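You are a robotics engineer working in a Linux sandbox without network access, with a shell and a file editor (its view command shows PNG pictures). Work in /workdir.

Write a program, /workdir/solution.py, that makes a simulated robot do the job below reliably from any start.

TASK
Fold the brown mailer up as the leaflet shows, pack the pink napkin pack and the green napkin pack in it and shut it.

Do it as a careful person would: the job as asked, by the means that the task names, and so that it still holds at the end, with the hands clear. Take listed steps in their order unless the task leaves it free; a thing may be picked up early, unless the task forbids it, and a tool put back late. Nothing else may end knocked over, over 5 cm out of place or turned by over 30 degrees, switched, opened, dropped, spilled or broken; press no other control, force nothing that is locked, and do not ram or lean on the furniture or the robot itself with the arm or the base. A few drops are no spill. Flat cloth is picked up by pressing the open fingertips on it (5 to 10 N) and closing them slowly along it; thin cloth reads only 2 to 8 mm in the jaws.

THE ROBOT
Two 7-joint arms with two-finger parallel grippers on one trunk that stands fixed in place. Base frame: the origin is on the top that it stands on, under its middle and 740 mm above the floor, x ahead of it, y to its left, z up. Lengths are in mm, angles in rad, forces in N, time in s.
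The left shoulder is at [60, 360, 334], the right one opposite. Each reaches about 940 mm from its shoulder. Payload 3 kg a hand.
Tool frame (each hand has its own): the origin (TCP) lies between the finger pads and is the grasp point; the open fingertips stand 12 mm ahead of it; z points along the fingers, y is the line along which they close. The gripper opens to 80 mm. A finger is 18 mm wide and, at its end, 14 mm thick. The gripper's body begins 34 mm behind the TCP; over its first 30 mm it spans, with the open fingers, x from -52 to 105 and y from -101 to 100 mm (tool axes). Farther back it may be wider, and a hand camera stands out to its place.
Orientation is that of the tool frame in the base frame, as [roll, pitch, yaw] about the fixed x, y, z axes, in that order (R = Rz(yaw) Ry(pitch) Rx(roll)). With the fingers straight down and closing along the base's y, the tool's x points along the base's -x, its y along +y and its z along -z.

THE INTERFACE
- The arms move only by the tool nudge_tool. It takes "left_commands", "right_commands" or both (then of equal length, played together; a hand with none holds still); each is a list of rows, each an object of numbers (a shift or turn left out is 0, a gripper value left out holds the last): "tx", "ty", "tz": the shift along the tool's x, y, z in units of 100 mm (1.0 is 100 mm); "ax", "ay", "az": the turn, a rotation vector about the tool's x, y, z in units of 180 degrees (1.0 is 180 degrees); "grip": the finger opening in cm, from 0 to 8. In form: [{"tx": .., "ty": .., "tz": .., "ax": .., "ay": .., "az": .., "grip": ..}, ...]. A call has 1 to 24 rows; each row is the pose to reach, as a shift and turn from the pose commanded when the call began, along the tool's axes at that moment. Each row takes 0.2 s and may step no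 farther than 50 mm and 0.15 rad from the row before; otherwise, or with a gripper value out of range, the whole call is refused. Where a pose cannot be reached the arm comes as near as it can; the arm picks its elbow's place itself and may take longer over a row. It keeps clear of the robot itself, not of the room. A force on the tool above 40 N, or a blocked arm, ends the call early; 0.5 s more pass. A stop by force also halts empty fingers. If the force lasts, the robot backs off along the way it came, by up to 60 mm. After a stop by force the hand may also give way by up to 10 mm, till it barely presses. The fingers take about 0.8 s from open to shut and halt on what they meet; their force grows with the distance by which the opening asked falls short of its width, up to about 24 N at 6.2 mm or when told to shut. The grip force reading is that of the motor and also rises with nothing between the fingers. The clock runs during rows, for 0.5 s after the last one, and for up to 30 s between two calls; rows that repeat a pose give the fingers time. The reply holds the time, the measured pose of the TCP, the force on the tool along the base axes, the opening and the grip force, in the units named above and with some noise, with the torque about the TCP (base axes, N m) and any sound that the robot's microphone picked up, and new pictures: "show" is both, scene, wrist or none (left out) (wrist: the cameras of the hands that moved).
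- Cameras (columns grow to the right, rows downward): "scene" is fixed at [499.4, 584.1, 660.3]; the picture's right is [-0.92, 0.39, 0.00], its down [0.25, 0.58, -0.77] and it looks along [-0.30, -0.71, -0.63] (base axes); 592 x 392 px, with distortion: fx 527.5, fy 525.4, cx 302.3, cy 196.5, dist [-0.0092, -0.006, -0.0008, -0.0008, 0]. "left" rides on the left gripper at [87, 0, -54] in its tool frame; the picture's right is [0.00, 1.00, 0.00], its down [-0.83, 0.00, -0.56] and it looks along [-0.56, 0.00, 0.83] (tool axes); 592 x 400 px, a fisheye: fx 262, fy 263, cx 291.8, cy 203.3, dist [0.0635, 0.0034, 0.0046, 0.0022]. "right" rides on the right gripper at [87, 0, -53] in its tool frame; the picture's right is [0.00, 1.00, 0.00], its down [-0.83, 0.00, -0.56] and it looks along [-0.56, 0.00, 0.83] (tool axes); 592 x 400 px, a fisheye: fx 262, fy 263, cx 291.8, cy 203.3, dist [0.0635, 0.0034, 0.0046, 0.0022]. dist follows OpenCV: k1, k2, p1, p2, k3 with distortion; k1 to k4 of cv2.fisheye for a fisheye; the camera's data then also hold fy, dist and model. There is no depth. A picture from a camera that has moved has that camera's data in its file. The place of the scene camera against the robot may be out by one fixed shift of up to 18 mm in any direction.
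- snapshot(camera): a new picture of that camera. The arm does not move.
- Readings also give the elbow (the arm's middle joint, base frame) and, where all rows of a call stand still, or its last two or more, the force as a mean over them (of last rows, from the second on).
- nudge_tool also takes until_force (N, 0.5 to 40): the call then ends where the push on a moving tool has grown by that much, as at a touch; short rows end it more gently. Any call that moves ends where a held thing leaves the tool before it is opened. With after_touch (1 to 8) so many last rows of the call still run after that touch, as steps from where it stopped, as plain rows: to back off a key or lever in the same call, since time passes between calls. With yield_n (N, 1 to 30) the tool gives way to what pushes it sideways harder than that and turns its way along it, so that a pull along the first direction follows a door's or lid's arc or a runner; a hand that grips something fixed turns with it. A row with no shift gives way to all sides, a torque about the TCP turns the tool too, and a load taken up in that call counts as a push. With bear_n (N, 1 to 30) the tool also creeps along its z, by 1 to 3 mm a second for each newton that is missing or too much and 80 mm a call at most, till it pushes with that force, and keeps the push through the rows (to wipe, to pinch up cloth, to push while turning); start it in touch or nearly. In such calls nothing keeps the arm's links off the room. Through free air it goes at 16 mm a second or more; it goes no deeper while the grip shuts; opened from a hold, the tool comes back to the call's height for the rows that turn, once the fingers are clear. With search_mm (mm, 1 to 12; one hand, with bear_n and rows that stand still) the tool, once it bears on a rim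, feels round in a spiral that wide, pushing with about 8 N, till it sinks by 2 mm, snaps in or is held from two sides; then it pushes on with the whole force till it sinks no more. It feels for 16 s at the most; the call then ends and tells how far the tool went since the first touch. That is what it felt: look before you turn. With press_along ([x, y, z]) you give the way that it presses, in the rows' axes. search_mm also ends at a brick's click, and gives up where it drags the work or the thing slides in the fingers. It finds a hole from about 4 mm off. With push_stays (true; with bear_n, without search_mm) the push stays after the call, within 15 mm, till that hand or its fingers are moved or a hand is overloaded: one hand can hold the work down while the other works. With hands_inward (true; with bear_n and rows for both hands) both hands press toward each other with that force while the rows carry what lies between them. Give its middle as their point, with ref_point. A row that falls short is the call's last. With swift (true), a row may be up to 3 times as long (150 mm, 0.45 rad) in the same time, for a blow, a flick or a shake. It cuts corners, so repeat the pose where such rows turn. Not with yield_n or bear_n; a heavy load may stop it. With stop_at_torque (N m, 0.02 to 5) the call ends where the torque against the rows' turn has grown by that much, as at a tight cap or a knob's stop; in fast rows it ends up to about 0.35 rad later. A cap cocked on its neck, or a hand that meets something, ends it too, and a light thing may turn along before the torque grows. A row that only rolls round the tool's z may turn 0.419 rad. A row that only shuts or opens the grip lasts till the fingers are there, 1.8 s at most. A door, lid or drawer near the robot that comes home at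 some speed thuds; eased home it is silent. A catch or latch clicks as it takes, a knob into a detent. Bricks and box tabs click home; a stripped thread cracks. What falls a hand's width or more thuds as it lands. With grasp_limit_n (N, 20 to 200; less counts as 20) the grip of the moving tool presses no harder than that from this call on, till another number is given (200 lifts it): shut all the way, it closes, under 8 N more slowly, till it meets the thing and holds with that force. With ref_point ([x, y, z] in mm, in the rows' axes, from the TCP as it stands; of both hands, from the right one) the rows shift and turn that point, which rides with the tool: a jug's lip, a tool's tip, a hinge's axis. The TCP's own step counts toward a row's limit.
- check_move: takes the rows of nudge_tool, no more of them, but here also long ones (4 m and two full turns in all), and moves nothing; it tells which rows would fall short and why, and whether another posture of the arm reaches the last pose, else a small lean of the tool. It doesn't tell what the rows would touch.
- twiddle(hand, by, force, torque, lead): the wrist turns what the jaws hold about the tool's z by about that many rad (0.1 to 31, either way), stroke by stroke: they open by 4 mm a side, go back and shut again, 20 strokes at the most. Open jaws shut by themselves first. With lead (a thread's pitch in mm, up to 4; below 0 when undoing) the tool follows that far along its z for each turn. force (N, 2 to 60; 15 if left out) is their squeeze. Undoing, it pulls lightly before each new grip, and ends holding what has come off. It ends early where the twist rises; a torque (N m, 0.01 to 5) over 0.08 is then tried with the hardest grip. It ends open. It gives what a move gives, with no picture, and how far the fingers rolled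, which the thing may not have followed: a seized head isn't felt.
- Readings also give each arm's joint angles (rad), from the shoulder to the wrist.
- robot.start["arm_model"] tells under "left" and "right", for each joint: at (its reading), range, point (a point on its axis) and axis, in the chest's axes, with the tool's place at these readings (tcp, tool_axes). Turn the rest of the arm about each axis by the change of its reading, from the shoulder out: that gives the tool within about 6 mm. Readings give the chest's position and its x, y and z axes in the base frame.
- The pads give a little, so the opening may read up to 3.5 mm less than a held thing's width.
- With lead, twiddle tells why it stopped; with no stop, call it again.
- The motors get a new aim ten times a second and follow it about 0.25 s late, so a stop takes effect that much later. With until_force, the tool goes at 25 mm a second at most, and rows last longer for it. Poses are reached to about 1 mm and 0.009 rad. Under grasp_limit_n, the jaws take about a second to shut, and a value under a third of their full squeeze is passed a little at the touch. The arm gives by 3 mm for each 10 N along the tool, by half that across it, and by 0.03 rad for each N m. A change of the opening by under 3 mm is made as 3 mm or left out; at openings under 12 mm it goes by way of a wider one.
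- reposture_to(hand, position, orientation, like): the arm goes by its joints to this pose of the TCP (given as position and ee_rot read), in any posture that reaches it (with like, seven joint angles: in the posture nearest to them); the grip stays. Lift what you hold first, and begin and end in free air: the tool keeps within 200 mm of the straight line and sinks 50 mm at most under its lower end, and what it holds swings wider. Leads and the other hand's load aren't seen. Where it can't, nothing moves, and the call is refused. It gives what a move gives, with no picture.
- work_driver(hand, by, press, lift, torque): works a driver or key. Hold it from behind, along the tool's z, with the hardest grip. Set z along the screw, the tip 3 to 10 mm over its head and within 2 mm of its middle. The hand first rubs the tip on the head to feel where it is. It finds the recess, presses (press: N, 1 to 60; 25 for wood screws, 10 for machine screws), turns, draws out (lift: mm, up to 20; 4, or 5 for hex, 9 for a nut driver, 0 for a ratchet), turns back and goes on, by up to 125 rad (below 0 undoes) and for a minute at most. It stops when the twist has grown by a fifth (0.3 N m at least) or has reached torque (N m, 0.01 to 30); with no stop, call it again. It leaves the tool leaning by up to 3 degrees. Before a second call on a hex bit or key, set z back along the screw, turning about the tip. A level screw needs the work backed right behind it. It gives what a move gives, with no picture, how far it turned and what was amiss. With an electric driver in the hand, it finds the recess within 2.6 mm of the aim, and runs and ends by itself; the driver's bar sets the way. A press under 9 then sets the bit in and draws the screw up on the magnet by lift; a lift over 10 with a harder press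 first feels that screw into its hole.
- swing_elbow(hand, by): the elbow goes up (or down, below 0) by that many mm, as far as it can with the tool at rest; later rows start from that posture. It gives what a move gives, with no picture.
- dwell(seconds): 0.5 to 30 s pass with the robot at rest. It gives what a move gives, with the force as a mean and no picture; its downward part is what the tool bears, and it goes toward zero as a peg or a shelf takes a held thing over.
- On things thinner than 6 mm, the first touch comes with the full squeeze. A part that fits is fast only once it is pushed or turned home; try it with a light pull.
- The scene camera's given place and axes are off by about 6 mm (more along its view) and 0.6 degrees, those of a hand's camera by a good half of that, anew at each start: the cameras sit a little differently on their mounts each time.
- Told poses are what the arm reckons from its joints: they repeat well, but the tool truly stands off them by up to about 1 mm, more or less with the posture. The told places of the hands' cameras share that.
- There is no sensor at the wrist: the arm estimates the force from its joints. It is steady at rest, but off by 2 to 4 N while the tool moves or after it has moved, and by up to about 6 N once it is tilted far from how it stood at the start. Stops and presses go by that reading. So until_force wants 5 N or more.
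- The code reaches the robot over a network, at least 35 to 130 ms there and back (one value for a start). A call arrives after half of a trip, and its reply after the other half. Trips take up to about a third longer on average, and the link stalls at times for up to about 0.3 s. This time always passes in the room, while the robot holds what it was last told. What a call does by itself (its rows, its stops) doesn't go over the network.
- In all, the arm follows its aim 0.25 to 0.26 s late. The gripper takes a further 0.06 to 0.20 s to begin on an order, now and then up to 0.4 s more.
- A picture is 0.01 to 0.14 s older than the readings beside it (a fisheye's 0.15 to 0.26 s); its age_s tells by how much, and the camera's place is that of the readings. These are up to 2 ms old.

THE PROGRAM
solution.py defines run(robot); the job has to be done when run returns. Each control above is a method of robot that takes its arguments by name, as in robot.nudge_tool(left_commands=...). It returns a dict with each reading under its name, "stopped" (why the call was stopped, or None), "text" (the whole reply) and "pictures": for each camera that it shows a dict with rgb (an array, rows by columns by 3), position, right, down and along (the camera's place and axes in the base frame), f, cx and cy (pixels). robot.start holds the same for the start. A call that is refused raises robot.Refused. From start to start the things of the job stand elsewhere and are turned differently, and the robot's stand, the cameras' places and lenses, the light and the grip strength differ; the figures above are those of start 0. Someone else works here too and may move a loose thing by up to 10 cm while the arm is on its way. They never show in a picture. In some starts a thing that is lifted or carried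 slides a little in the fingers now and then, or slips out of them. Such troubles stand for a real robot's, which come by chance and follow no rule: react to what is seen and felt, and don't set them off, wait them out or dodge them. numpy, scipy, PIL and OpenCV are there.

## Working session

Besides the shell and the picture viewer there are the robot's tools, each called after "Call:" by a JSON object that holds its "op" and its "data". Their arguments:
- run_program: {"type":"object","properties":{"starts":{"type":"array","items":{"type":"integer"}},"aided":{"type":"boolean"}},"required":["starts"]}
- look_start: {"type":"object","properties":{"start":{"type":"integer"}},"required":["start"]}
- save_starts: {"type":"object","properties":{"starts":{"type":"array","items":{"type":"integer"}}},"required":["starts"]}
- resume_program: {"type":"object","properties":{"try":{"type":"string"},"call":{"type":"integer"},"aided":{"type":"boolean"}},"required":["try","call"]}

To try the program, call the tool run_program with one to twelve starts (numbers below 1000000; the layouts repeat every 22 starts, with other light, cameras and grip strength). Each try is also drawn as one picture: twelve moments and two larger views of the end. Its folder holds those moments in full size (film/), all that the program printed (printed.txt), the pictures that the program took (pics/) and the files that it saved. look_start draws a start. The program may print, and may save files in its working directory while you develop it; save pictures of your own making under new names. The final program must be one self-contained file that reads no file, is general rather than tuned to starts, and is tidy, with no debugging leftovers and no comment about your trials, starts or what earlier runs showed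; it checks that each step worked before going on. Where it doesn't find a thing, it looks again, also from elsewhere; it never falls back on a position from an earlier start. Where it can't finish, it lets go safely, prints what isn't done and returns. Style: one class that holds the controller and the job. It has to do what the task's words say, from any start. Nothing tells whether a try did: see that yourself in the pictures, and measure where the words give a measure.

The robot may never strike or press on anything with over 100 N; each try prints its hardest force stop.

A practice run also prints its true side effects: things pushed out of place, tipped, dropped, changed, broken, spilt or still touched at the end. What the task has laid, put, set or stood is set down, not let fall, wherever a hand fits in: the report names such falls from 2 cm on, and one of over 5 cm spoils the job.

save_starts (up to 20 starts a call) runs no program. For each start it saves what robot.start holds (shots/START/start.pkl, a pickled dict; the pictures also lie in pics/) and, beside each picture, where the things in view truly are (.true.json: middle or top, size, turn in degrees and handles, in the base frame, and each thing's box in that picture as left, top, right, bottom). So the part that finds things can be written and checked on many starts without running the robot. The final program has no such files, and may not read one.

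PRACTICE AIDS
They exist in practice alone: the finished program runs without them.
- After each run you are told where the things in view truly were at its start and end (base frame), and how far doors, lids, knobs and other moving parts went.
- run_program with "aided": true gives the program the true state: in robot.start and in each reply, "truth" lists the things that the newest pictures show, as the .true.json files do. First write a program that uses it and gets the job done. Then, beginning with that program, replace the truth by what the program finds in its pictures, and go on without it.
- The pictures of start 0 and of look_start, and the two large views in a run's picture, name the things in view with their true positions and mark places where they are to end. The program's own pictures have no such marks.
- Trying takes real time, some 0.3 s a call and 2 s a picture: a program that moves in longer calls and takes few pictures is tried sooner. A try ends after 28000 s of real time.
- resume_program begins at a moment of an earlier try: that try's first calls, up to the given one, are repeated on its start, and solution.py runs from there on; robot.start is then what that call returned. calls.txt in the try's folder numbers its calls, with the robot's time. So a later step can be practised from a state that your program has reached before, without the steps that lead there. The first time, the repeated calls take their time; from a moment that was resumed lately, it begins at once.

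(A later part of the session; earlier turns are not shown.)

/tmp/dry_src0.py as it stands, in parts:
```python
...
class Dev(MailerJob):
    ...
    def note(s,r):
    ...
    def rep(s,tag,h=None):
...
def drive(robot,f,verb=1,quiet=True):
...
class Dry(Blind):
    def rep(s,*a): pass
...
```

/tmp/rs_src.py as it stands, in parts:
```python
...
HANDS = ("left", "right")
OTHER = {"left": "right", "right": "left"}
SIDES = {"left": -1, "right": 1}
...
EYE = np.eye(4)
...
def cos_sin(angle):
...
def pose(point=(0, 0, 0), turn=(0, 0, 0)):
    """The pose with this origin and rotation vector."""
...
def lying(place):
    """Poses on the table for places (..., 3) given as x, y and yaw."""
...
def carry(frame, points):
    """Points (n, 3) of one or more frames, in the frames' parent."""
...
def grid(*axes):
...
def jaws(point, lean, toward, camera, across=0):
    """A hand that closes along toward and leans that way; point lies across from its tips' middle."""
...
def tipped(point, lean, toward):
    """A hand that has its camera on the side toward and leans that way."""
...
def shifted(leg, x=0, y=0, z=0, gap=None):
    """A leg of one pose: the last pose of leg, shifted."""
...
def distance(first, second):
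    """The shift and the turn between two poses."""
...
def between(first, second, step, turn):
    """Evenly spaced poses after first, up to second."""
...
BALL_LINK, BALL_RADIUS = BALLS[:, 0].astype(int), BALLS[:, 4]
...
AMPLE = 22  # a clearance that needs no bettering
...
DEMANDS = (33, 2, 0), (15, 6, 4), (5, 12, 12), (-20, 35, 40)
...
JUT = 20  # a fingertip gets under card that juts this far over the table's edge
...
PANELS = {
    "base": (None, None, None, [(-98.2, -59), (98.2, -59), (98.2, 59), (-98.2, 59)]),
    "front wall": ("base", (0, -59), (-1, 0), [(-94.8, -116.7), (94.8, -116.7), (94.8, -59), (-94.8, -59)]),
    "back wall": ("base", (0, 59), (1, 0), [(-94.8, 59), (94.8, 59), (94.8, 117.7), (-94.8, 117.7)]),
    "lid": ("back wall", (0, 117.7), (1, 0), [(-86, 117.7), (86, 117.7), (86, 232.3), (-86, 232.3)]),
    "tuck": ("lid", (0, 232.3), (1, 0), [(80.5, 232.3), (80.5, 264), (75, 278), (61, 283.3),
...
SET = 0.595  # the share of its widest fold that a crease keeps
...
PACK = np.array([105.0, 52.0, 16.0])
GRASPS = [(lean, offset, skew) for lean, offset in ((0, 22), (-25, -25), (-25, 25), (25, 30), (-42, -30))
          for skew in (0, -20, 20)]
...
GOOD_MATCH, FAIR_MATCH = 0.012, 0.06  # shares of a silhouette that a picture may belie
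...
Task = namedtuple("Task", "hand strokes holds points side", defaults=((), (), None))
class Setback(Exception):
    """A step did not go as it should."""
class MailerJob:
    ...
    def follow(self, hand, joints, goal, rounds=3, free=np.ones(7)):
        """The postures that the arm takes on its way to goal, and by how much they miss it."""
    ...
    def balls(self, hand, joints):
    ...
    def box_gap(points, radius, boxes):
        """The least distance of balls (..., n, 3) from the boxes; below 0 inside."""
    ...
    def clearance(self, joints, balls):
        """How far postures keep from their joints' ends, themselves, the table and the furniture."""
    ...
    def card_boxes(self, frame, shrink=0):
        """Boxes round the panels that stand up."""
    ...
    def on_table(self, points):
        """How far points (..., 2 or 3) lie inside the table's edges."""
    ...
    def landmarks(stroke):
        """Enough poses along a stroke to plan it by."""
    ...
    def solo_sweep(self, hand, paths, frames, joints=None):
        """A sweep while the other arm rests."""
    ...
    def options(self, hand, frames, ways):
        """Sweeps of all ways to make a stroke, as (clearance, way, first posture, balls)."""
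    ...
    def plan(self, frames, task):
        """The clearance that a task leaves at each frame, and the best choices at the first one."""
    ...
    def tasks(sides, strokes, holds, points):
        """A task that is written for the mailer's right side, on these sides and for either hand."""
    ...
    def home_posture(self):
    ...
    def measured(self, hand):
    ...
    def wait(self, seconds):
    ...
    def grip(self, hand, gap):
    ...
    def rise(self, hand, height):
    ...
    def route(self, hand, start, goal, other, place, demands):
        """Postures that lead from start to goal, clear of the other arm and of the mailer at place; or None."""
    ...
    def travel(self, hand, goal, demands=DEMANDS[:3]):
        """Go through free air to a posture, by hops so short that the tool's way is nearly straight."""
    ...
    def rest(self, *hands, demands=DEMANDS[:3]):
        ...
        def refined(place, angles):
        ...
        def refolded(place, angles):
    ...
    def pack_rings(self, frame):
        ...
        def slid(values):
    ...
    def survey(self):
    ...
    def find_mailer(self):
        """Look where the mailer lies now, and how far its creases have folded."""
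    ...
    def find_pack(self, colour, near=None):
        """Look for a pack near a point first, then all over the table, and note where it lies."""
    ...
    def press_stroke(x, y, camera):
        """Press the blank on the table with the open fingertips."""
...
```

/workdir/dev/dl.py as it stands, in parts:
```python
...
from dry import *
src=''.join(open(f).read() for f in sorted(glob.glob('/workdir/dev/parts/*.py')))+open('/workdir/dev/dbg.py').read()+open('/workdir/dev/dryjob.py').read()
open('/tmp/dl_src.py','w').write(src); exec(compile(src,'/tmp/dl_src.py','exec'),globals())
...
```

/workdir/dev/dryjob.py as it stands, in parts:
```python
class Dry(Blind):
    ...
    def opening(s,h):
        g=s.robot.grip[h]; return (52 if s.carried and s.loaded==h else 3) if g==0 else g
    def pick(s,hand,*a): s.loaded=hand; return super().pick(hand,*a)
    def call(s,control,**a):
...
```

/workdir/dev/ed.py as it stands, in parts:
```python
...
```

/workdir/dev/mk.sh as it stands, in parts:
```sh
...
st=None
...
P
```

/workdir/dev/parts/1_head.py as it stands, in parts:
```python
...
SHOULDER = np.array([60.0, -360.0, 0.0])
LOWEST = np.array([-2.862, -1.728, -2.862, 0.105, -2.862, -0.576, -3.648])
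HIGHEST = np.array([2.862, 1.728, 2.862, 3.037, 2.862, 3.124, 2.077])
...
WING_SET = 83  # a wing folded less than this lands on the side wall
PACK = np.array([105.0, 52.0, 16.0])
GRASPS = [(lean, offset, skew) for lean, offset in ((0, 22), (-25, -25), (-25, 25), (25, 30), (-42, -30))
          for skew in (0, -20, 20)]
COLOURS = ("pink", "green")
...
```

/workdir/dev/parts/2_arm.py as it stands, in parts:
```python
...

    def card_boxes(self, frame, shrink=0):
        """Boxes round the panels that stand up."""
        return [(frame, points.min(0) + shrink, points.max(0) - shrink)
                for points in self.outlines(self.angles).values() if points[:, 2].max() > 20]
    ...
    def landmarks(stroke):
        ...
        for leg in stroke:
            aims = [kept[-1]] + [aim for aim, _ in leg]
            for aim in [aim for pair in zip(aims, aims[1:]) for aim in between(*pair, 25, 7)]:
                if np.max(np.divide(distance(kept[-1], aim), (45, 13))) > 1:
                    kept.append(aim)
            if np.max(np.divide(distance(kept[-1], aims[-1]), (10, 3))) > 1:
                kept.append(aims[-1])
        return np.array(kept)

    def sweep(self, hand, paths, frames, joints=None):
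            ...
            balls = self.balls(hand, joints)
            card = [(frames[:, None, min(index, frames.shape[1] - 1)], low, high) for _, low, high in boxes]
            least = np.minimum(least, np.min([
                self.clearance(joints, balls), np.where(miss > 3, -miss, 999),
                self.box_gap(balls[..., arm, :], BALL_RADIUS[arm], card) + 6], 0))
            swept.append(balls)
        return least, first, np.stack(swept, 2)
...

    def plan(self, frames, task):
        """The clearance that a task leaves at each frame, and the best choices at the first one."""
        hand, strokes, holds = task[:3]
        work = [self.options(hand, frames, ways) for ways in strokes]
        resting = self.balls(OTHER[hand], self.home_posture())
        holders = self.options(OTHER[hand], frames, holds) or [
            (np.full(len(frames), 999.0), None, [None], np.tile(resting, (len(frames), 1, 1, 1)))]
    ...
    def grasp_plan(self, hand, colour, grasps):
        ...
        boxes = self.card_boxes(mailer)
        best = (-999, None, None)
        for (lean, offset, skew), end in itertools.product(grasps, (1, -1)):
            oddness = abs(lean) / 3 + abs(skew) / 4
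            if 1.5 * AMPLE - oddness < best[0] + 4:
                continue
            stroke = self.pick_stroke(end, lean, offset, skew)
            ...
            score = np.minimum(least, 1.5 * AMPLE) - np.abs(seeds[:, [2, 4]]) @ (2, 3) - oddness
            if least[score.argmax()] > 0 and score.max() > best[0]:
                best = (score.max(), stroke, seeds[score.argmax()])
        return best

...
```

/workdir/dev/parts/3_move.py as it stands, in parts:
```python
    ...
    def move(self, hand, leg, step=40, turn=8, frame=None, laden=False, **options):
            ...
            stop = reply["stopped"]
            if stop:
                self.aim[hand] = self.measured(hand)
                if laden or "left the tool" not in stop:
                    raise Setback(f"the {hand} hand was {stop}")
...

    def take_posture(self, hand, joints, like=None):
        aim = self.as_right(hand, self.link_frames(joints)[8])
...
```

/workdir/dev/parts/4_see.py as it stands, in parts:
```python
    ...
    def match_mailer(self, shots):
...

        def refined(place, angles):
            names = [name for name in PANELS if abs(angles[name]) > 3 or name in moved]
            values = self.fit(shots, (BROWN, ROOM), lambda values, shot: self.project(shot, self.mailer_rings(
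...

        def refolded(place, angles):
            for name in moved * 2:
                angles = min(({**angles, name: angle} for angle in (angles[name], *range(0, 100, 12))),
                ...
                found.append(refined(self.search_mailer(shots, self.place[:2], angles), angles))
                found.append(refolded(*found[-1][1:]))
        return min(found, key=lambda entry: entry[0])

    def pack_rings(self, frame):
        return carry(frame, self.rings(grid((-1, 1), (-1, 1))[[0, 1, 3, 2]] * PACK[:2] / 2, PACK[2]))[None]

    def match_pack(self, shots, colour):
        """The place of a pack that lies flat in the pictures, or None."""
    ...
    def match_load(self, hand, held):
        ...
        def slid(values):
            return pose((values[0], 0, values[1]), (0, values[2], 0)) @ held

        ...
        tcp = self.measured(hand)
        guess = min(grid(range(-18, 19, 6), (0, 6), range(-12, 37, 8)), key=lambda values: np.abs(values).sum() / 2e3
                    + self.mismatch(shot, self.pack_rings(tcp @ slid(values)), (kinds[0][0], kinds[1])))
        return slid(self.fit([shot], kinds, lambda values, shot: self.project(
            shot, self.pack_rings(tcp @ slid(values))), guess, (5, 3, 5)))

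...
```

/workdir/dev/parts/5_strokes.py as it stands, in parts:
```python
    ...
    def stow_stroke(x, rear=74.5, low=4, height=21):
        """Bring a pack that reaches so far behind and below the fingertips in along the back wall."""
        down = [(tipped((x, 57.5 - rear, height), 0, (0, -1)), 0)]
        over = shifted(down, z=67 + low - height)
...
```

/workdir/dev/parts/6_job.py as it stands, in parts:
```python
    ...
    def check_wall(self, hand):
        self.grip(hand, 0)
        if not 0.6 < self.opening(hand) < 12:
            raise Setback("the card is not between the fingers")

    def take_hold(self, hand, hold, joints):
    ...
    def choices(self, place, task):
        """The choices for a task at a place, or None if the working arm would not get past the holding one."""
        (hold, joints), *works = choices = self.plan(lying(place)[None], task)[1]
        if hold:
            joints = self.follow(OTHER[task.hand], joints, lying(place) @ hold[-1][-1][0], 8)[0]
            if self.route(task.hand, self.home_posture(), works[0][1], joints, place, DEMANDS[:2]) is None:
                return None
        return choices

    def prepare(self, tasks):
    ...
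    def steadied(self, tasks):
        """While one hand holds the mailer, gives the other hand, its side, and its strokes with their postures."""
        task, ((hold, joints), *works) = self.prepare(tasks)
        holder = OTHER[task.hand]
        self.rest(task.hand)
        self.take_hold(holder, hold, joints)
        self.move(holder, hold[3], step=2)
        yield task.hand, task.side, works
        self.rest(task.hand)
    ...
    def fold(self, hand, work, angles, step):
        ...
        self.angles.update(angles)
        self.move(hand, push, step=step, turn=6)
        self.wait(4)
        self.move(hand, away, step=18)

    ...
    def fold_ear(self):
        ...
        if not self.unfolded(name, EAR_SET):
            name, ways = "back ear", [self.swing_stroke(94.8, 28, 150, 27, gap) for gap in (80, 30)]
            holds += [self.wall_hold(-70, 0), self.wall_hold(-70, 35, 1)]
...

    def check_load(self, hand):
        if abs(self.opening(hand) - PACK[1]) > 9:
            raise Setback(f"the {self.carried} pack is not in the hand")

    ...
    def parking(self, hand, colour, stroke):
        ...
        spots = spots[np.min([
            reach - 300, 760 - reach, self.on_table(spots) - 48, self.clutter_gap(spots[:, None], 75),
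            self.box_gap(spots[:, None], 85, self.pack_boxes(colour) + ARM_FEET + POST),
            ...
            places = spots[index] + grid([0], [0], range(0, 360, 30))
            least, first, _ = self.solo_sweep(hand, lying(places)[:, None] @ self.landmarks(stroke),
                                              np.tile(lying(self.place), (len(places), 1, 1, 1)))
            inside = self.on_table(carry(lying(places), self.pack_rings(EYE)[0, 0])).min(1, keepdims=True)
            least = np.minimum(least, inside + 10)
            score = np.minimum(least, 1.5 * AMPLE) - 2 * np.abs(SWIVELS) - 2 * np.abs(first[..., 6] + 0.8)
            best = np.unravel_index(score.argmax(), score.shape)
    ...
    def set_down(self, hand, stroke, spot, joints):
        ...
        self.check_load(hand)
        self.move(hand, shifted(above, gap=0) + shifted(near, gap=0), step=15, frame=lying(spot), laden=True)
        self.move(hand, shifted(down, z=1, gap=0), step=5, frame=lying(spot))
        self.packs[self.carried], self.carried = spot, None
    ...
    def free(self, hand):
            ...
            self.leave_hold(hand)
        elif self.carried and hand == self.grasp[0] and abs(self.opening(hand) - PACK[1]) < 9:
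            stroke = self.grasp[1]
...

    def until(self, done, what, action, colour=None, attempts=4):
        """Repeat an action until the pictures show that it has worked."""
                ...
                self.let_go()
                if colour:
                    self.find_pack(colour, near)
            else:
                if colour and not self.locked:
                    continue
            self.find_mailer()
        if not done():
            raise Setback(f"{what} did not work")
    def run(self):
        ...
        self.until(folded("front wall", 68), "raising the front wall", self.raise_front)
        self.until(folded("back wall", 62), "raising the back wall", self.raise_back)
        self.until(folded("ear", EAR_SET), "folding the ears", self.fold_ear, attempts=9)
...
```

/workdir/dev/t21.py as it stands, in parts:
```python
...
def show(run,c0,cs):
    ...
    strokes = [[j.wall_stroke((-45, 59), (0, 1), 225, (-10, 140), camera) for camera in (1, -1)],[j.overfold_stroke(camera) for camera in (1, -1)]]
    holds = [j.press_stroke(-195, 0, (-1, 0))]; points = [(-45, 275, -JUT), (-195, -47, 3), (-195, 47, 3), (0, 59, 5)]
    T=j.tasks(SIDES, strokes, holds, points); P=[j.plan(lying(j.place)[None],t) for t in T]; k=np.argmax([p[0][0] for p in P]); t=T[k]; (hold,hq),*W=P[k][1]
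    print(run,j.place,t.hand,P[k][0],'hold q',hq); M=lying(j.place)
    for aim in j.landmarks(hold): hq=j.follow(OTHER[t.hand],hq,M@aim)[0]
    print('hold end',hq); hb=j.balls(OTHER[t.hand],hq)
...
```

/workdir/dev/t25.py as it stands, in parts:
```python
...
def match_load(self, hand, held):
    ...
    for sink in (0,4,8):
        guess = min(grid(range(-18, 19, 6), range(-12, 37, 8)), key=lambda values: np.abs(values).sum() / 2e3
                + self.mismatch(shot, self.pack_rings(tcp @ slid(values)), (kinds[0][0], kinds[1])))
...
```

```bash
cd /workdir/dev; cat > e1.py <<'E'
from ed import sub
# 1 gentle grip
sub('1','''PACK = np.array([105.0, 52.0, 16.0])
''','''PACK = np.array([105.0, 52.0, 16.0])
PINCH = 48  # the opening that holds a pack without crushing it
''')
sub('5','''down = [(tipped((x, 57.5 - rear, height), 0, (0, -1)), 0)]''','''down = [(tipped((x, 57.5 - rear, height), 0, (0, -1)), PINCH)]''')
sub('6','''        self.grip(hand, 0)
        self.carried, self.grasp = colour, (hand, stroke)
        self.check_load(hand)
        self.move(hand, shifted(down, z=90, gap=0), step=15''','''        self.move(hand, [(down[0][0], PINCH + spare) for spare in (16, 12, 8, 4, 0, 0)], frame=frame)
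        self.carried, self.grasp = colour, (hand, stroke)
        self.check_load(hand)
        self.move(hand, shifted(down, z=90, gap=PINCH), step=15''')
sub('6','''    def check_load(self, hand):
        if abs(self.opening(hand) - PACK[1]) > 9:
''','''    def loaded(self, hand):
        return PINCH + 1 < self.opening(hand) < PACK[1] + 11

    def check_load(self, hand):
        if not self.loaded(hand):
''')
sub('6','''        self.move(hand, shifted(above, gap=0) + shifted(near, gap=0), step=15, frame=lying(spot), laden=True)
        self.move(hand, shifted(down, z=1, gap=0), step=5, frame=lying(spot))''','''        self.move(hand, shifted(above, gap=PINCH) + shifted(near, gap=PINCH), step=15, frame=lying(spot), laden=True)
        self.move(hand, shifted(down, z=1, gap=PINCH), step=5, frame=lying(spot))''')
sub('6','''elif self.carried and hand == self.grasp[0] and abs(self.opening(hand) - PACK[1]) < 9:''','''elif self.carried and hand == self.grasp[0] and self.loaded(hand):''')
# 2 load
sub('4','''return pose((values[0], 0, values[1]), (0, values[2], 0)) @ held''','''return pose((values[0], 0, 0), (0, values[1], 0)) @ held''')
sub('4','''grid(range(-18, 19, 6), (0, 6), range(-12, 37, 8))''','''grid(range(-18, 19, 6), range(-12, 37, 8))''')
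sub('4','''slid(values))), guess, (5, 3, 5)))''','''slid(values))), guess, (5, 5)))''')
# 4 parking
sub('6','''            least, first, _ = self.solo_sweep(hand, lying(places)[:, None] @ self.landmarks(stroke),
                                              np.tile(lying(self.place), (len(places), 1, 1, 1)))
            inside = self.on_table(carry(lying(places), self.pack_rings(EYE)[0, 0])).min(1, keepdims=True)
            least = np.minimum(least, inside + 10)
''','''            (least, first, _), (again, *_) = (
                self.solo_sweep(hand, lying(places)[:, None] @ self.landmarks(way), np.tile(lying(self.place), (12, 1, 1, 1)))
                for way in (stroke, self.pick_stroke(1, *GRASPS[0])))
            inside = self.on_table(carry(lying(places), self.pack_rings(EYE)[0, 0])).min(1)
            least = np.minimum(least, np.minimum(inside + 10, np.maximum(again, np.roll(again, 6, 0)).max(1))[:, None])
''')
sub('6','''reach - 300, 760 - reach''','''reach - 335, 760 - reach''')
# 5 routes
sub('2','''        best = (-999, None, None)
        for (lean, offset, skew), end in itertools.product(grasps, (1, -1)):
            oddness = abs(lean) / 3 + abs(skew) / 4
            if 1.5 * AMPLE - oddness < best[0] + 4:
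''','''        best, home = (-999, None, None), self.home_posture()
        for (lean, offset, skew), end in itertools.product(grasps, (1, -1)):
            oddness = abs(lean) / 3 + abs(skew) / 4
            if 1.5 * AMPLE - oddness < best[0] + 4:
''')
sub('2','''            if least[score.argmax()] > 0 and score.max() > best[0]:
                best = (score.max(), stroke, seeds[score.argmax()])
''','''            index = score.argmax()
            if least[index] > 0 and score[index] > best[0] and self.open_way(hand, seeds[index], home, self.place):
                best = (score[index], stroke, seeds[index])
''')
sub('3','''    def take_posture(self''','''    def open_way(self, hand, goal, other, place):
        """Whether an arm gets from its rest to a posture with room to spare."""
        return self.route(hand, self.home_posture(), goal, other, place, DEMANDS[:2]) is not None

    def take_posture(self''')
sub('6','''        """The choices for a task at a place, or None if the working arm would not get past the holding one."""
        (hold, joints), *works = choices = self.plan(lying(place)[None], task)[1]
        if hold:
            joints = self.follow(OTHER[task.hand], joints, lying(place) @ hold[-1][-1][0], 8)[0]
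            if self.route(task.hand, self.home_posture(), works[0][1], joints, place, DEMANDS[:2]) is None:
                return None
        return choices
''','''        """The choices for a task at a place, or None if an arm would not get there."""
        (hold, joints), *works = choices = self.plan(lying(place)[None], task)[1]
        other = self.home_posture()
        if hold:
            if not self.open_way(OTHER[task.hand], joints, other, place):
                return None
            other = self.follow(OTHER[task.hand], joints, lying(place) @ hold[-1][-1][0], 8)[0]
        return choices if self.open_way(task.hand, works[0][1], other, place) else None
''')
# 6 refold all
sub('4','''        def refined(place, angles):
            names = [name for name in PANELS if abs(angles[name]) > 3 or name in moved]''','''        def refined(place, angles):
            names = [name for name in PANELS if abs(angles[name]) > 3 or name in moved]''')
sub('4','''        def refolded(place, angles):
            for name in moved * 2:''','''        def refolded(place, angles, names=None):
            for name in names or moved * 2:''')
sub('4','''                found.append(refolded(*found[-1][1:]))
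        return min(found, key=lambda entry: entry[0])
''','''                found.append(refolded(*found[-1][1:]))
        best = min(found, key=lambda entry: entry[0])
        if best[0] > GOOD_MATCH:
            other = refolded(*best[1:], [name for name in list(PANELS)[1:] if name.split()[0] not in self.locked or "wing" in name])
            return other if other[0] < 0.7 * best[0] else best
        return best
''')
sub('6','''self.swing_stroke(94.8, 28, 150, 27, gap) for gap in (80, 30)''','''self.swing_stroke(94.8, 28, 150, 27, gap) for gap in (80, 60)''')
sub('6','''                if colour:
                    self.find_pack(colour, near)
            else:
                if colour and not self.locked:
                    continue
            self.find_mailer()
''','''                if colour:
                    self.twice(self.find_pack, colour, near)
            else:
                if colour and not self.locked:
                    continue
            self.twice(self.find_mailer)
''')
sub('6','''    def until(self''','''    def twice(self, look, *arguments):
        """If a look fails, look again with both arms out of the way."""
        try:
            look(*arguments)
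        except Setback as setback:
            print(f"Setback (looking): {setback}.")
            self.let_go()
            look(*arguments)

    def until(self''')
# 7 back wall
sub('6','''        points = [(-45, 275, -JUT), (-195, -47, 3), (-195, 47, 3), (0, 59, 5)]
''','''        points = [(-45, 275, -JUT), (-195, -47, 3), (-195, 47, 3), (0, 59, 5)]
        if self.angles["back wall"] > 60:
            strokes, points = strokes[1:], points[1:]
''')
sub('6','''folded("back wall", 62)''','''folded("back wall", 72)''')
sub('6','''        self.move(hand, push, step=step, turn=6)
        self.wait(4)
''','''        self.move(hand, push[:-3], step=step, turn=6)
        with suppress(Setback):
            self.move(hand, push[-3:], step=step, turn=6)
        self.wait(4)
''')
# 8 replan
sub('2','''    def plan(self, frames, task):
        """The clearance that a task leaves at each frame, and the best choices at the first one."""
        hand, strokes, holds = task[:3]
        work = [self.options(hand, frames, ways) for ways in strokes]
        resting = self.balls(OTHER[hand], self.home_posture())
''','''    def plan(self, frames, task, other=None):
        """The clearance that a task leaves at each frame, and the best choices at the first one.

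        Without a hold, the other arm rests, or stands in the posture other.
        """
        hand, strokes, holds = task[:3]
        work = [self.options(hand, frames, ways) for ways in strokes]
        resting = self.balls(OTHER[hand], self.home_posture() if other is None else other)
''')
sub('6','''        task, ((hold, joints), *works) = self.prepare(tasks)
        holder = OTHER[task.hand]
        self.rest(task.hand)
        self.take_hold(holder, hold, joints)
        self.move(holder, hold[3], step=2)
        yield''','''        task, ((hold, joints), *_) = self.prepare(tasks)
        holder = OTHER[task.hand]
        self.rest(task.hand)
        self.take_hold(holder, hold, joints)
        self.move(holder, hold[3], step=1)
        gap, (_, *works) = self.plan(lying(self.place)[None], Task(task.hand, task.strokes), self.joints(holder))
        if gap[0] < -6:
            raise Setback("the holding arm is in the way")
        yield''')
# 9 landmarks
sub('2','''            aims = [kept[-1]] + [aim for aim, _ in leg]
            for aim in [aim for pair in zip(aims, aims[1:]) for aim in between(*pair, 25, 7)]:
                if np.max(np.divide(distance(kept[-1], aim), (45, 13))) > 1:
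                    kept.append(aim)
            if np.max(np.divide(distance(kept[-1], aims[-1]), (10, 3))) > 1:
                kept.append(aims[-1])
''','''            for index, (aim, _) in enumerate(leg, 1):
                corner = len(leg) < 3 or index == len(leg)
                if np.max(np.divide(distance(kept[-1], aim), (10, 3) if corner else (40, 12))) > 1:
                    kept += between(kept[-1], aim, 75, 25)
''')
sub('1','''-2.862, 0.105, -2.862''','''-2.862, 0.72, -2.862''')
# 10 card
sub('2','''            card = [(frames[:, None, min(index, frames.shape[1] - 1)], low, high) for _, low, high in boxes]
            least = np.minimum(least, np.min([
                self.clearance(joints, balls), np.where(miss > 3, -miss, 999),
                self.box_gap(balls[..., arm, :], BALL_RADIUS[arm], card) + 6], 0))
''','''            card = self.box_gap(balls[..., arm, :], BALL_RADIUS[arm], [
                (frames[:, None, min(index, frames.shape[1] - 1)], low, high) for _, low, high in boxes])
            least = np.minimum(least, np.min([self.clearance(joints, balls), np.where(miss > 3, -miss, 999),
                                              np.maximum(card, card / 2) + 14], 0))
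''')
sub('2','''    def card_boxes(self, frame, shrink=0):''','''    def card_boxes(self, frame):''')
sub('2','''points.min(0) + shrink, points.max(0) - shrink)''','''points.min(0), points.max(0))''')
sub('dryjob.py','''return (52 if s.carried and s.loaded==h else 3) if g==0 else g''','''return 51 if s.carried and s.loadedh==h and g==48 else 3 if g==0 else g''')
sub('dryjob.py','''s.loaded=hand''','''s.loadedh=hand''')
E
python3 e1.py; grep -n "push" parts/5_strokes.py | head; python3 - <<'E'
import sys; sys.path.insert(0,'/workdir/dev')
from rs import *
J=MailerJob
for n,s in dict(wall=J.wall_stroke((68, -59), (0, -1), 58.5, (-13, 143), -1),back=J.wall_stroke((-45, 59), (0, 1), 225, (-10, 140),1),over=J.overfold_stroke(1),ear=J.front_ear_stroke(),sw=J.swing_stroke(86,112,156,10,80),roll=J.roll_stroke(False),hold=J.wall_hold(-70,22)).items(): print(n,len(J.landmarks(s)),[len(l) for l in s])
E
```

```text
20:        """Get a pad under a wall where it juts over the table's edge, and push the wall up."""
29:        under, *push = [behind(angle) for angle in np.arange(angles[1], angles[0] - 1, -6)[::-1]]
32:        return [shifted([under], *aside, 90), shifted([under], *aside) + [under], push, back + shifted(back, *aside, 55)]
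wall 10 [1, 2, 26, 6]
back 23 [1, 2, 25, 6]
over 18 [1, 1, 18, 14]
ear 7 [1, 1, 11, 5]
sw 11 [1, 1, 13, 5]
roll 12 [1, 2, 7, 6, 3, 3, 56, 2, 1]
hold 4 [1, 2, 3, 1]
```

```bash
cd /workdir/dev; cat > e2.py <<'E'
from ed import sub
sub('6','''        self.carried, self.grasp = colour, (hand, stroke)
''','''        self.carried, self.grasp = colour, (hand, stroke, place, joints)
''')
sub('6','''            stroke = self.grasp[1]
            self.rise(hand, max(0, 120 - self.aim[hand][2, 3]))
            self.set_down(hand, stroke, *self.parking(hand, self.carried, stroke)[1:])
''','''            self.rise(hand, max(0, 120 - self.aim[hand][2, 3]))
            self.set_down(*self.grasp)
''')
sub('6','''            with suppress(Setback):
                self.free(hand)
            if self.grasp and hand == self.grasp[0]:
                self.carried = None
''','''            if self.carried and not self.loaded(self.grasp[0]):
                self.carried = None
            for _ in range(3):
                with suppress(Setback):
                    self.free(hand)
                    break
''')
sub('6','''elif self.carried and hand == self.grasp[0] and self.loaded(hand):''','''elif self.carried and hand == self.grasp[0]:''')
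E
python3 e2.py; rm -rf old/parts_057; cp -r parts old/parts_057
cat > x9.py <<'E'
def pry_stroke(hinge, out, length, widest, camera, bite=3):
    def behind(angle):
        cos, sin = cos_sin(angle)
        risen = length * sin if angle < 30 else 99
        lean = min(np.interp(risen, (1.5, 16), (4, 45)), np.interp(angle, (30, 90), (45, 26)))
        down_cos, down_sin = cos_sin(max(angle, 90 - lean))
        depth = np.interp(angle, (0, 60), (14, 12 + length / 20)) * np.interp(risen, (14, 28), (0, 1))
        corner = hinge + np.multiply(out, (length - np.interp(risen, (14, 24), (bite, 0))) * cos - depth * down_cos + 1.5 * sin)
        return jaws((*corner, 1.5 + length * sin - depth * down_sin - 1.5 * cos + np.interp(risen,(0,16),(1,0))), lean, out, camera, 27), 54
    first = np.degrees(np.arcsin(np.arange(0, 29, 2) / length))
    under, *push = [behind(angle) for angle in [*first, *np.arange(widest, first[-1]+2, -6)[::-1]]]
    back = [behind(angle) for angle in np.linspace(widest, SET * widest - 8, 6)[1:]]
    aside = np.multiply(out, 14)
    return [shifted([under], *aside, 90), shifted([under], *aside, 6), [under], push, back + shifted(back, *np.multiply(out,40), 55)]
def pry(self,hand,work,angles,out):
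    (above,near,under,push,away),joints=work
    self.travel(hand,joints); self.move(hand,above+near,step=15)
    down=shifted(near,z=-8.5); self.move(hand,down,step=1.5)
    dz=(self.measured(hand)-self.aim[hand])[2,3]-2.5; print('dz',dz)
    level=shifted(near,z=-6+dz+.2); self.move(hand,level)
    into=shifted(level,*np.multiply(out,-20))
    try: self.move(hand,into,step=1,until_force=6)
    except Setback as e: print(e)
    now=np.linalg.inv(lying(self.place))@self.measured(hand); d=now[:3,3]-under[0][0][:3,3]; print('offset',d)
    off=pose((*(np.multiply(out,d[:2]@out+3)),dz)); frame=lying(self.place)@off
    self.move(hand,under,frame=frame)
    self.angles.update(angles)
    for i in range(0,14,2):
        up=push[i:i+2]; self.move(hand,up,frame=frame,step=2,turn=3); self.note(self.robot.snapshot(camera='scene')); self.n+=1; self.rep('')
    rest=push[14:]; self.move(hand,rest,frame=frame,step=10,turn=6); self.wait(4); self.move(hand,away,frame=frame,step=18)
def job(self):
    self.survey()
    strokes=[[pry_stroke((68,-59),(0,-1),57.7,143,-1)]]
    holds=[self.press_stroke(-95,20,(0,camera)) for camera in (1,-1)]
    with self.steadied(self.tasks(SIDES,strokes,holds,[(68,-135,10),(-95,20,30)])) as (hand,side,works):
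        pry(self,hand,*works,{"front wall":82},(0,-1))
    self.find_mailer()
def run(robot):
    Dev.GUARD=False; drive(robot,job,quiet=False)
E
./mk.sh x9.py
```

```text
(no output)
```

Call:
{"op": "run_program", "data": {"starts": [19], "aided": true}}

```text
start 19: the program ran to its end; ended at 55 s after 36 calls; force stops 0; side effects: none; picture: runs/057_start19/film.png
truly, at the start (base frame, mm): brown mailer middle [14.0, 196.0, 2.0], turned -96.0 degrees; pink napkin pack middle [77.0, 591.0, 8.0], turned 104.0 degrees; brown mailer inside top [18.0, 196.0, 3.0], turned -96.0 degrees; green napkin pack middle [101.0, -89.0, 8.0], turned 155.0 degrees; mailer leaflet middle [460.0, 88.0, 133.0], turned -92.0 degrees; brown mailer tuck flap middle [271.0, 168.0, 2.0], turned to -0.0 degrees (shut 90.0, open 0.0); brown mailer right lid wing middle [178.0, 69.0, 2.0], turned to 0.0 degrees (shut 90.0, open 0.0); brown mailer lid middle [188.0, 177.0, 2.0], turned to -0.0 degrees (shut 90.0, open 0.0); brown mailer left lid wing middle [201.0, 285.0, 2.0], turned to 0.0 degrees (shut 90.0, open 0.0)
truly, at the end (base frame, mm): brown mailer middle [14.0, 196.0, 2.0], turned -96.0 degrees; pink napkin pack middle [77.0, 591.0, 8.0], turned 104.0 degrees; brown mailer inside top [18.0, 196.0, 3.0], turned -96.0 degrees; green napkin pack middle [101.0, -89.0, 8.0], turned 155.0 degrees; mailer leaflet middle [460.0, 88.0, 133.0], turned -92.0 degrees; brown mailer tuck flap middle [271.0, 168.0, 2.0], turned to -0.0 degrees (shut 90.0, open 0.0); brown mailer lid middle [188.0, 177.0, 2.0], turned to -0.0 degrees (shut 90.0, open 0.0); brown mailer right lid wing middle [178.0, 69.0, 2.0], turned to 0.0 degrees (shut 90.0, open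 0.0); brown mailer left lid wing middle [201.0, 285.0, 2.0], turned to 0.0 degrees (shut 90.0, open 0.0); brown mailer back wall middle [102.0, 187.0, 2.0], turned to -0.0 degrees (shut 90.0, open 0.0)
truly, parts that move: brown mailer tuck flap turns from 90 (shut) to 0 (open) degrees: -0 at the start, -0 to -0 on the way, -0 at the end; brown mailer right lid wing turns from 90 (shut) to 0 (open) degrees: 0 at the start, 0 to 0 on the way, 0 at the end; brown mailer lid turns from 90 (shut) to 0 (open) degrees: -0 at the start, -0 to -0 on the way, -0 at the end; brown mailer left lid wing turns from 90 (shut) to 0 (open) degrees: 0 at the start, 0 to 0 on the way, 0 at the end; brown mailer left back ear turns from 90 (shut) to 0 (open) degrees: 0 at the start, 0 to 0 on the way, 0 at the end; brown mailer back wall turns from 90 (shut) to 0 (open) degrees: -0 at the start, -0 to -0 on the way, -0 at the end; brown mailer right back ear turns from 90 (shut) to 0 (open) degrees: 0 at the start, 0 to 0 on the way, 0 at the end
   posture right off 0.27 False
  36 pack pink [ 75.6 591.  104.5] err [-1.4 -0.   0.5] z 8.0 tilt 0
  36 pack green [101.4 -88.8 155.3] err [0.4 0.2 0.3] z 8.0 tilt 0
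36 survey [ 14.1 195.2 -96. ] err [-0.8 -0.2 -0. ]  
table [[-0.004, 1.0, 845.913], [-1.0, -0.004, 95.284], [0.004, -1.0, 447.731], [1.0, 0.004, 645.2]]
NOT DONE there is no place where the arms can do the next step
== end: call 36 t55 cpu8
```

Call:
{"op": "run_program", "data": {"starts": [1], "aided": true}}

```text
start 1: the program ran to its end; ended at 123 s after 79 calls; force stops 0; side effects: none; picture: runs/058_start1/film.png
truly, at the start (base frame, mm): brown mailer middle [234.0, 10.0, 2.0], turned 72.0 degrees; pink napkin pack middle [235.0, -324.0, 8.0], turned -79.0 degrees; brown mailer inside top [231.0, 11.0, 3.0], turned 72.0 degrees; green napkin pack middle [207.0, 324.0, 8.0], turned 45.0 degrees; brown mailer left front ear middle [281.0, -132.0, 2.0], turned to -0.0 degrees (shut 90.0, open 0.0); brown mailer front wall middle [319.0, -16.0, 2.0], turned to 0.0 degrees (shut 90.0, open 0.0); brown mailer left wall top middle [186.0, -143.0, 2.0], turned to 0.0 degrees (shut 90.0, open 0.0); brown mailer left outer wall middle [196.0, -112.0, 2.0], turned to -0.0 degrees (shut 90.0, open 0.0); brown mailer left inner wall middle [176.0, -174.0, 2.0], turned to 0.0 degrees (shut 90.0, open 0.0); brown mailer right front ear middle [354.0, 99.0, 2.0], turned to -0.0 degrees (shut 90.0, open 0.0)
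truly, at the end (base frame, mm): brown mailer middle [234.0, 11.0, 2.0], turned 72.0 degrees; pink napkin pack middle [235.0, -324.0, 8.0], turned -79.0 degrees; brown mailer inside top [230.0, 12.0, 3.0], turned 72.0 degrees; green napkin pack middle [207.0, 324.0, 8.0], turned 45.0 degrees; brown mailer right outer wall middle [273.0, 133.0, 2.0], turned to -0.0 degrees (shut 90.0, open 0.0); brown mailer right wall top middle [283.0, 164.0, 2.0], turned to 0.5 degrees (shut 90.0, open 0.0); brown mailer right back ear middle [188.0, 152.0, 2.0], turned to 0.0 degrees (shut 90.0, open 0.0); brown mailer right inner wall middle [292.0, 195.0, 2.0], turned to -0.0 degrees (shut 90.0, open 0.0); brown mailer right front ear middle [354.0, 100.0, 2.0], turned to 0.0 degrees (shut 90.0, open 0.0); brown mailer back wall middle [150.0, 37.0, 2.0], turned to 0.0 degrees (shut 90.0, open 0.0); brown mailer front wall middle [318.0, -16.0, 2.0], turned to 0.0 degrees (shut 90.0, open 0.0); brown mailer right lid wing middle [99.0, 168.0, 2.0], turned to 0.0 degrees (shut 90.0, open 0.0); brown mailer lid middle [67.0, 63.0, 2.0], turned to -0.0 degrees (shut 90.0, open 0.0); brown mailer left outer wall middle [196.0, -111.0, 2.0], turned to 0.0 degrees (shut 90.0, open 0.0); brown mailer left back ear middle [115.0, -79.0, 2.0], turned to 0.0 degrees (shut 90.0, open 0.0); brown mailer left front ear middle [281.0, -131.0, 2.0], turned to 0.0 degrees (shut 90.0, open 0.0)
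truly, parts that move: brown mailer left front ear turns from 90 (shut) to 0 (open) degrees: -0 at the start, -0 to -0 on the way, 0 at the end; brown mailer front wall turns from 90 (shut) to 0 (open) degrees: 0 at the start, 0 to 0 on the way, 0 at the end; brown mailer left wall top turns from 90 (shut) to 0 (open) degrees: 0 at the start, 0 to 0 on the way, -0 at the end; brown mailer left outer wall turns from 90 (shut) to 0 (open) degrees: -0 at the start, -0 to -0 on the way, 0 at the end; brown mailer left inner wall turns from 90 (shut) to 0 (open) degrees: 0 at the start, 0 to 0 on the way, -0 at the end; brown mailer right front ear turns from 90 (shut) to 0 (open) degrees: -0 at the start, -0 to -0 on the way, 0 at the end; brown mailer right inner wall turns from 90 (shut) to 0 (open) degrees: 0 at the start, 0 to 0 on the way, -0 at the end; brown mailer right wall top turns from 90 (shut) to 0 (open) degrees: 0 at the start, 0 to 0.5 on the way, 0.5 at the end
   posture left off 0.21 False
  37 pack pink [ 238.4 -323.8  101.2] err [3.4 0.2 0.2] z 8.0 tilt 0
  37 pack green [207.8 324.3  46. ] err [0.8 0.3 1. ] z 8.0 tilt 0
37 survey [234.7  10.7  72.7] err [-0.9  0.5 -0.7]  
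table [[-0.003, 1.0, 648.536], [-1.0, -0.003, 340.138], [0.003, -1.0, 647.99], [1.0, 0.003, 398.091]]
prepared right side left [234.7  10.7  72.7] hold [0] cpu0 gap 19
  45 glance [-1.4  1.2  0. ] 0.003 0.002 true [-0.7 -0.7 -0.7]
46 take_hold M-1+1-1  |l F-0,1,-0 w80.0
47 close M-1+1-1  |l F-0,-1,0 w80.0
48 steadied M-1+1-1  |l F1,-1,30 w80.0 e7
   posture right off 0.36 False
   posture right off 0.36 True
53 pry M-1+1-1  |r F-1,0,0 w54.0
54 down M-1+1-1  |r F-1,2,9 w53.8 e2
dz -0.15419339420927614
55 level M-1+1-1  |r F-0,1,2 w54.0
56 into M+0+1-1  |r F-1,-1,0 w54.0
the right hand was stopped in row 9 (right hand): the force on the tool changed by as much as was asked; the commanded pose now lies on the row's line, as far along as the tool got
offset [ 0.3 -7.8  0.3]
57 under M+0+1-1  |r F-1,2,3 w53.5
58 up M+0+1-1  |r F-1,0,1 w54.0
59  M+0+1-1 
60 up M+0+1-1  |r F0,-1,0 w54.0
61  M+0+1-1 
62 up M+0+1-1  |r F1,-0,-1 w54.0
63  M+0+1-1 
64 up M+0+1-1  |r F-0,-1,-2 w54.0
65  M+0+1-1 
66 up M+0+1-1  |r F-1,-2,0 w54.0
67  M+0+1-1 
68 up M+0+1-1  |r F-1,-2,1 w54.0
69  M+0+1-1 
70 up M+0+1-1  |r F-2,-2,-0 w54.0
71  M+0+1-1 
72 rest M+0+1-1  |r F-0,-1,2 w54.0
74 away M+0+1-1  |r F-1,-0,1 w54.0
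79 leave_hold M+0+1-1  |l F-1,0,-0 w80.0
NOT DONE the left hand fell short of its aim
== end: call 79 t123 cpu5
```

```bash
cd /workdir/dev; sed -n '46,60p;74,82p' ../runs/058_start1/calls.txt | cut -c1-260; cat t20.py; python3 t20.py 058_start1 44 80 left
```

```text
46 74.7 s nudge_tool
47 76.1 s nudge_tool
48 78.3 s nudge_tool
49 80.3 s reposture_to
50 82.2 s reposture_to
51 84.0 s reposture_to
52 85.9 s reposture_to
53 88.3 s nudge_tool
54 90.1 s nudge_tool
55 90.9 s nudge_tool
56 93.2 s nudge_tool
57 94.0 s nudge_tool
58 95.6 s nudge_tool
59 95.6 s snapshot
60 97.5 s nudge_tool
74 116.0 s nudge_tool
75 117.4 s reposture_to
76 118.8 s reposture_to
77 120.3 s reposture_to
78 121.3 s reposture_to
79 122.7 s nudge_tool
from rs import *
import sys
np.set_printoptions(precision=2)
run,a,b=sys.argv[1],int(sys.argv[2]),int(sys.argv[3]); job(run,a); last=None
for r in LOGS[run]:
    n=r['state']['n']
    if a<=n<=b and n!=last:
        last=n; R=r['reading']; print(n,'t%.1f'%R['time_s'],*[(h[0],np.array(R[h+'_joint angles']).round(2).tolist(),np.round(R[h+'_position']).tolist(),np.round(R[h+'_contact_force']).tolist(),R[h+'_grip_force']) for h in sys.argv[4:]],R.get('stopped') or '')
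44 t72.8 ('l', [0.34, -0.18, 0.72, 2.98, 0.39, 0.32, 0.38], [244.0, 108.0, 108.0], [-1.0, -1.0, -1.0], 0.0) 
45 t72.8 ('l', [0.34, -0.18, 0.72, 2.98, 0.39, 0.32, 0.38], [244.0, 108.0, 108.0], [-1.0, -1.0, -1.0], 0.0) 
46 t74.7 ('l', [0.6, 0.3, 0.09, 2.83, -1.07, 0.03, 1.45], [244.0, 107.0, 23.0], [-1.0, 0.0, -0.0], 0.1) 
47 t76.1 ('l', [0.66, 0.33, 0.02, 2.81, -1.14, 0.01, 1.52], [244.0, 107.0, 16.0], [1.0, -1.0, 0.0], 0.1) 
48 t78.3 ('l', [0.69, 0.34, -0.01, 2.8, -1.17, -0.0, 1.56], [244.0, 108.0, 15.0], [2.0, 1.0, 30.0], 0.1) 
49 t80.3 ('l', [0.69, 0.34, -0.01, 2.8, -1.18, -0.0, 1.56], [244.0, 108.0, 15.0], [1.0, 1.0, 31.0], 0.1) 
50 t82.2 ('l', [0.69, 0.34, -0.01, 2.8, -1.18, -0.0, 1.56], [244.0, 108.0, 15.0], [2.0, 0.0, 29.0], 0.0) 
51 t84.0 ('l', [0.69, 0.34, -0.01, 2.8, -1.18, -0.0, 1.56], [244.0, 107.0, 15.0], [2.0, 1.0, 30.0], 0.1) 
52 t85.9 ('l', [0.69, 0.34, -0.01, 2.8, -1.17, -0.0, 1.56], [244.0, 107.0, 15.0], [1.0, 1.0, 30.0], 0.1) 
53 t88.3 ('l', [0.69, 0.34, -0.01, 2.8, -1.17, -0.0, 1.56], [244.0, 107.0, 15.0], [2.0, 0.0, 29.0], 0.1) 
54 t90.1 ('l', [0.69, 0.34, -0.01, 2.8, -1.18, -0.0, 1.56], [244.0, 107.0, 15.0], [1.0, 1.0, 31.0], 0.1) 
55 t90.9 ('l', [0.69, 0.34, -0.01, 2.8, -1.18, -0.0, 1.56], [244.0, 107.0, 15.0], [1.0, 1.0, 30.0], 0.0) 
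56 t93.2 ('l', [0.69, 0.33, -0.01, 2.8, -1.17, 0.0, 1.55], [244.0, 108.0, 15.0], [-0.0, 1.0, 6.0], 0.0) stopped in row 9 (right hand): the force on the tool changed by as much as was asked; the commanded pose now lies on the row's line, as far along as the tool got
57 t94.0 ('l', [0.69, 0.33, -0.01, 2.8, -1.17, 0.0, 1.55], [244.0, 108.0, 15.0], [-1.0, 2.0, 7.0], 0.0) 
58 t95.6 ('l', [0.69, 0.33, -0.01, 2.8, -1.17, 0.0, 1.55], [244.0, 108.0, 15.0], [-1.0, 2.0, 6.0], 0.0) 
60 t97.5 ('l', [0.69, 0.33, -0.01, 2.8, -1.17, -0.0, 1.55], [244.0, 108.0, 15.0], [-0.0, 1.0, 6.0], 0.0) 
62 t99.3 ('l', [0.69, 0.33, -0.01, 2.8, -1.17, -0.0, 1.55], [244.0, 108.0, 15.0], [-0.0, 1.0, 6.0], 0.1) 
64 t100.8 ('l', [0.69, 0.33, -0.01, 2.8, -1.17, 0.0, 1.55], [244.0, 108.0, 15.0], [-0.0, 1.0, 6.0], 0.1) 
66 t101.9 ('l', [0.69, 0.33, -0.01, 2.8, -1.17, 0.0, 1.55], [244.0, 108.0, 15.0], [-0.0, 1.0, 6.0], 0.1) 
68 t103.0 ('l', [0.69, 0.33, -0.01, 2.8, -1.17, 0.0, 1.55], [244.0, 108.0, 15.0], [0.0, 1.0, 6.0], 0.0) 
70 t104.5 ('l', [0.69, 0.33, -0.01, 2.8, -1.17, 0.0, 1.55], [244.0, 108.0, 15.0], [-0.0, 1.0, 6.0], 0.1) 
72 t109.0 ('l', [0.69, 0.33, -0.01, 2.8, -1.17, -0.0, 1.55], [244.0, 108.0, 15.0], [0.0, 1.0, 5.0], 0.1) 
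73 t113.6 ('l', [0.69, 0.33, -0.01, 2.8, -1.17, -0.0, 1.55], [244.0, 108.0, 15.0], [-0.0, 1.0, 6.0], 0.0) 
74 t116.0 ('l', [0.69, 0.33, -0.01, 2.8, -1.17, 0.0, 1.55], [244.0, 108.0, 15.0], [-0.0, 1.0, 6.0], 0.1) 
75 t117.4 ('l', [0.69, 0.33, -0.01, 2.8, -1.17, 0.0, 1.55], [244.0, 108.0, 15.0], [0.0, 1.0, 4.0], 0.0) 
76 t118.8 ('l', [0.69, 0.33, -0.01, 2.8, -1.17, 0.0, 1.55], [244.0, 108.0, 15.0], [0.0, 2.0, 4.0], 0.1) 
77 t120.3 ('l', [0.69, 0.33, -0.01, 2.8, -1.17, -0.0, 1.55], [244.0, 108.0, 15.0], [0.0, 1.0, 5.0], 0.1) 
78 t121.3 ('l', [0.69, 0.33, -0.01, 2.8, -1.17, -0.0, 1.55], [244.0, 108.0, 15.0], [0.0, 1.0, 5.0], 0.0) 
79 t122.7 ('l', [0.62, 0.3, 0.06, 2.83, -1.09, 0.02, 1.47], [244.0, 108.0, 23.0], [-0.0, -1.0, -0.0], 0.1) 
```

```bash
cd /workdir/dev; python3 - <<'E'
from ed import sub
sub('3','''            if stop:
                self.aim[hand] = self.measured(hand)
''','''            if stop:
                self.aim = {each: self.measured(each) for each in HANDS}
''')
sub('x9.py','''    into=shifted(level,*np.multiply(out,-20))
    try: self.move(hand,into,step=1,until_force=6)
    except Setback as e: print(e)
    now=np.linalg.inv(lying(self.place))@self.measured(hand); d=now[:3,3]-under[0][0][:3,3]; print('offset',d)
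    off=pose((*(np.multiply(out,d[:2]@out+3)),dz)); frame=lying(self.place)@off
    self.move(hand,under,frame=frame)
''','''    for d in np.arange(6,-9,-1.5):
        frame=lying(self.place)@pose((*np.multiply(out,d),dz+.2))
        self.move(hand,under,frame=frame,step=2); print(d,(np.linalg.inv(frame)@self.measured(hand)-under[0][0])[:3,3])
        if (self.reading[hand+'_contact_force']@frame[:3,:2])@out>9: break
''')
E
./mk.sh x9.py 058_start1 48
```

```text
(no output)
```

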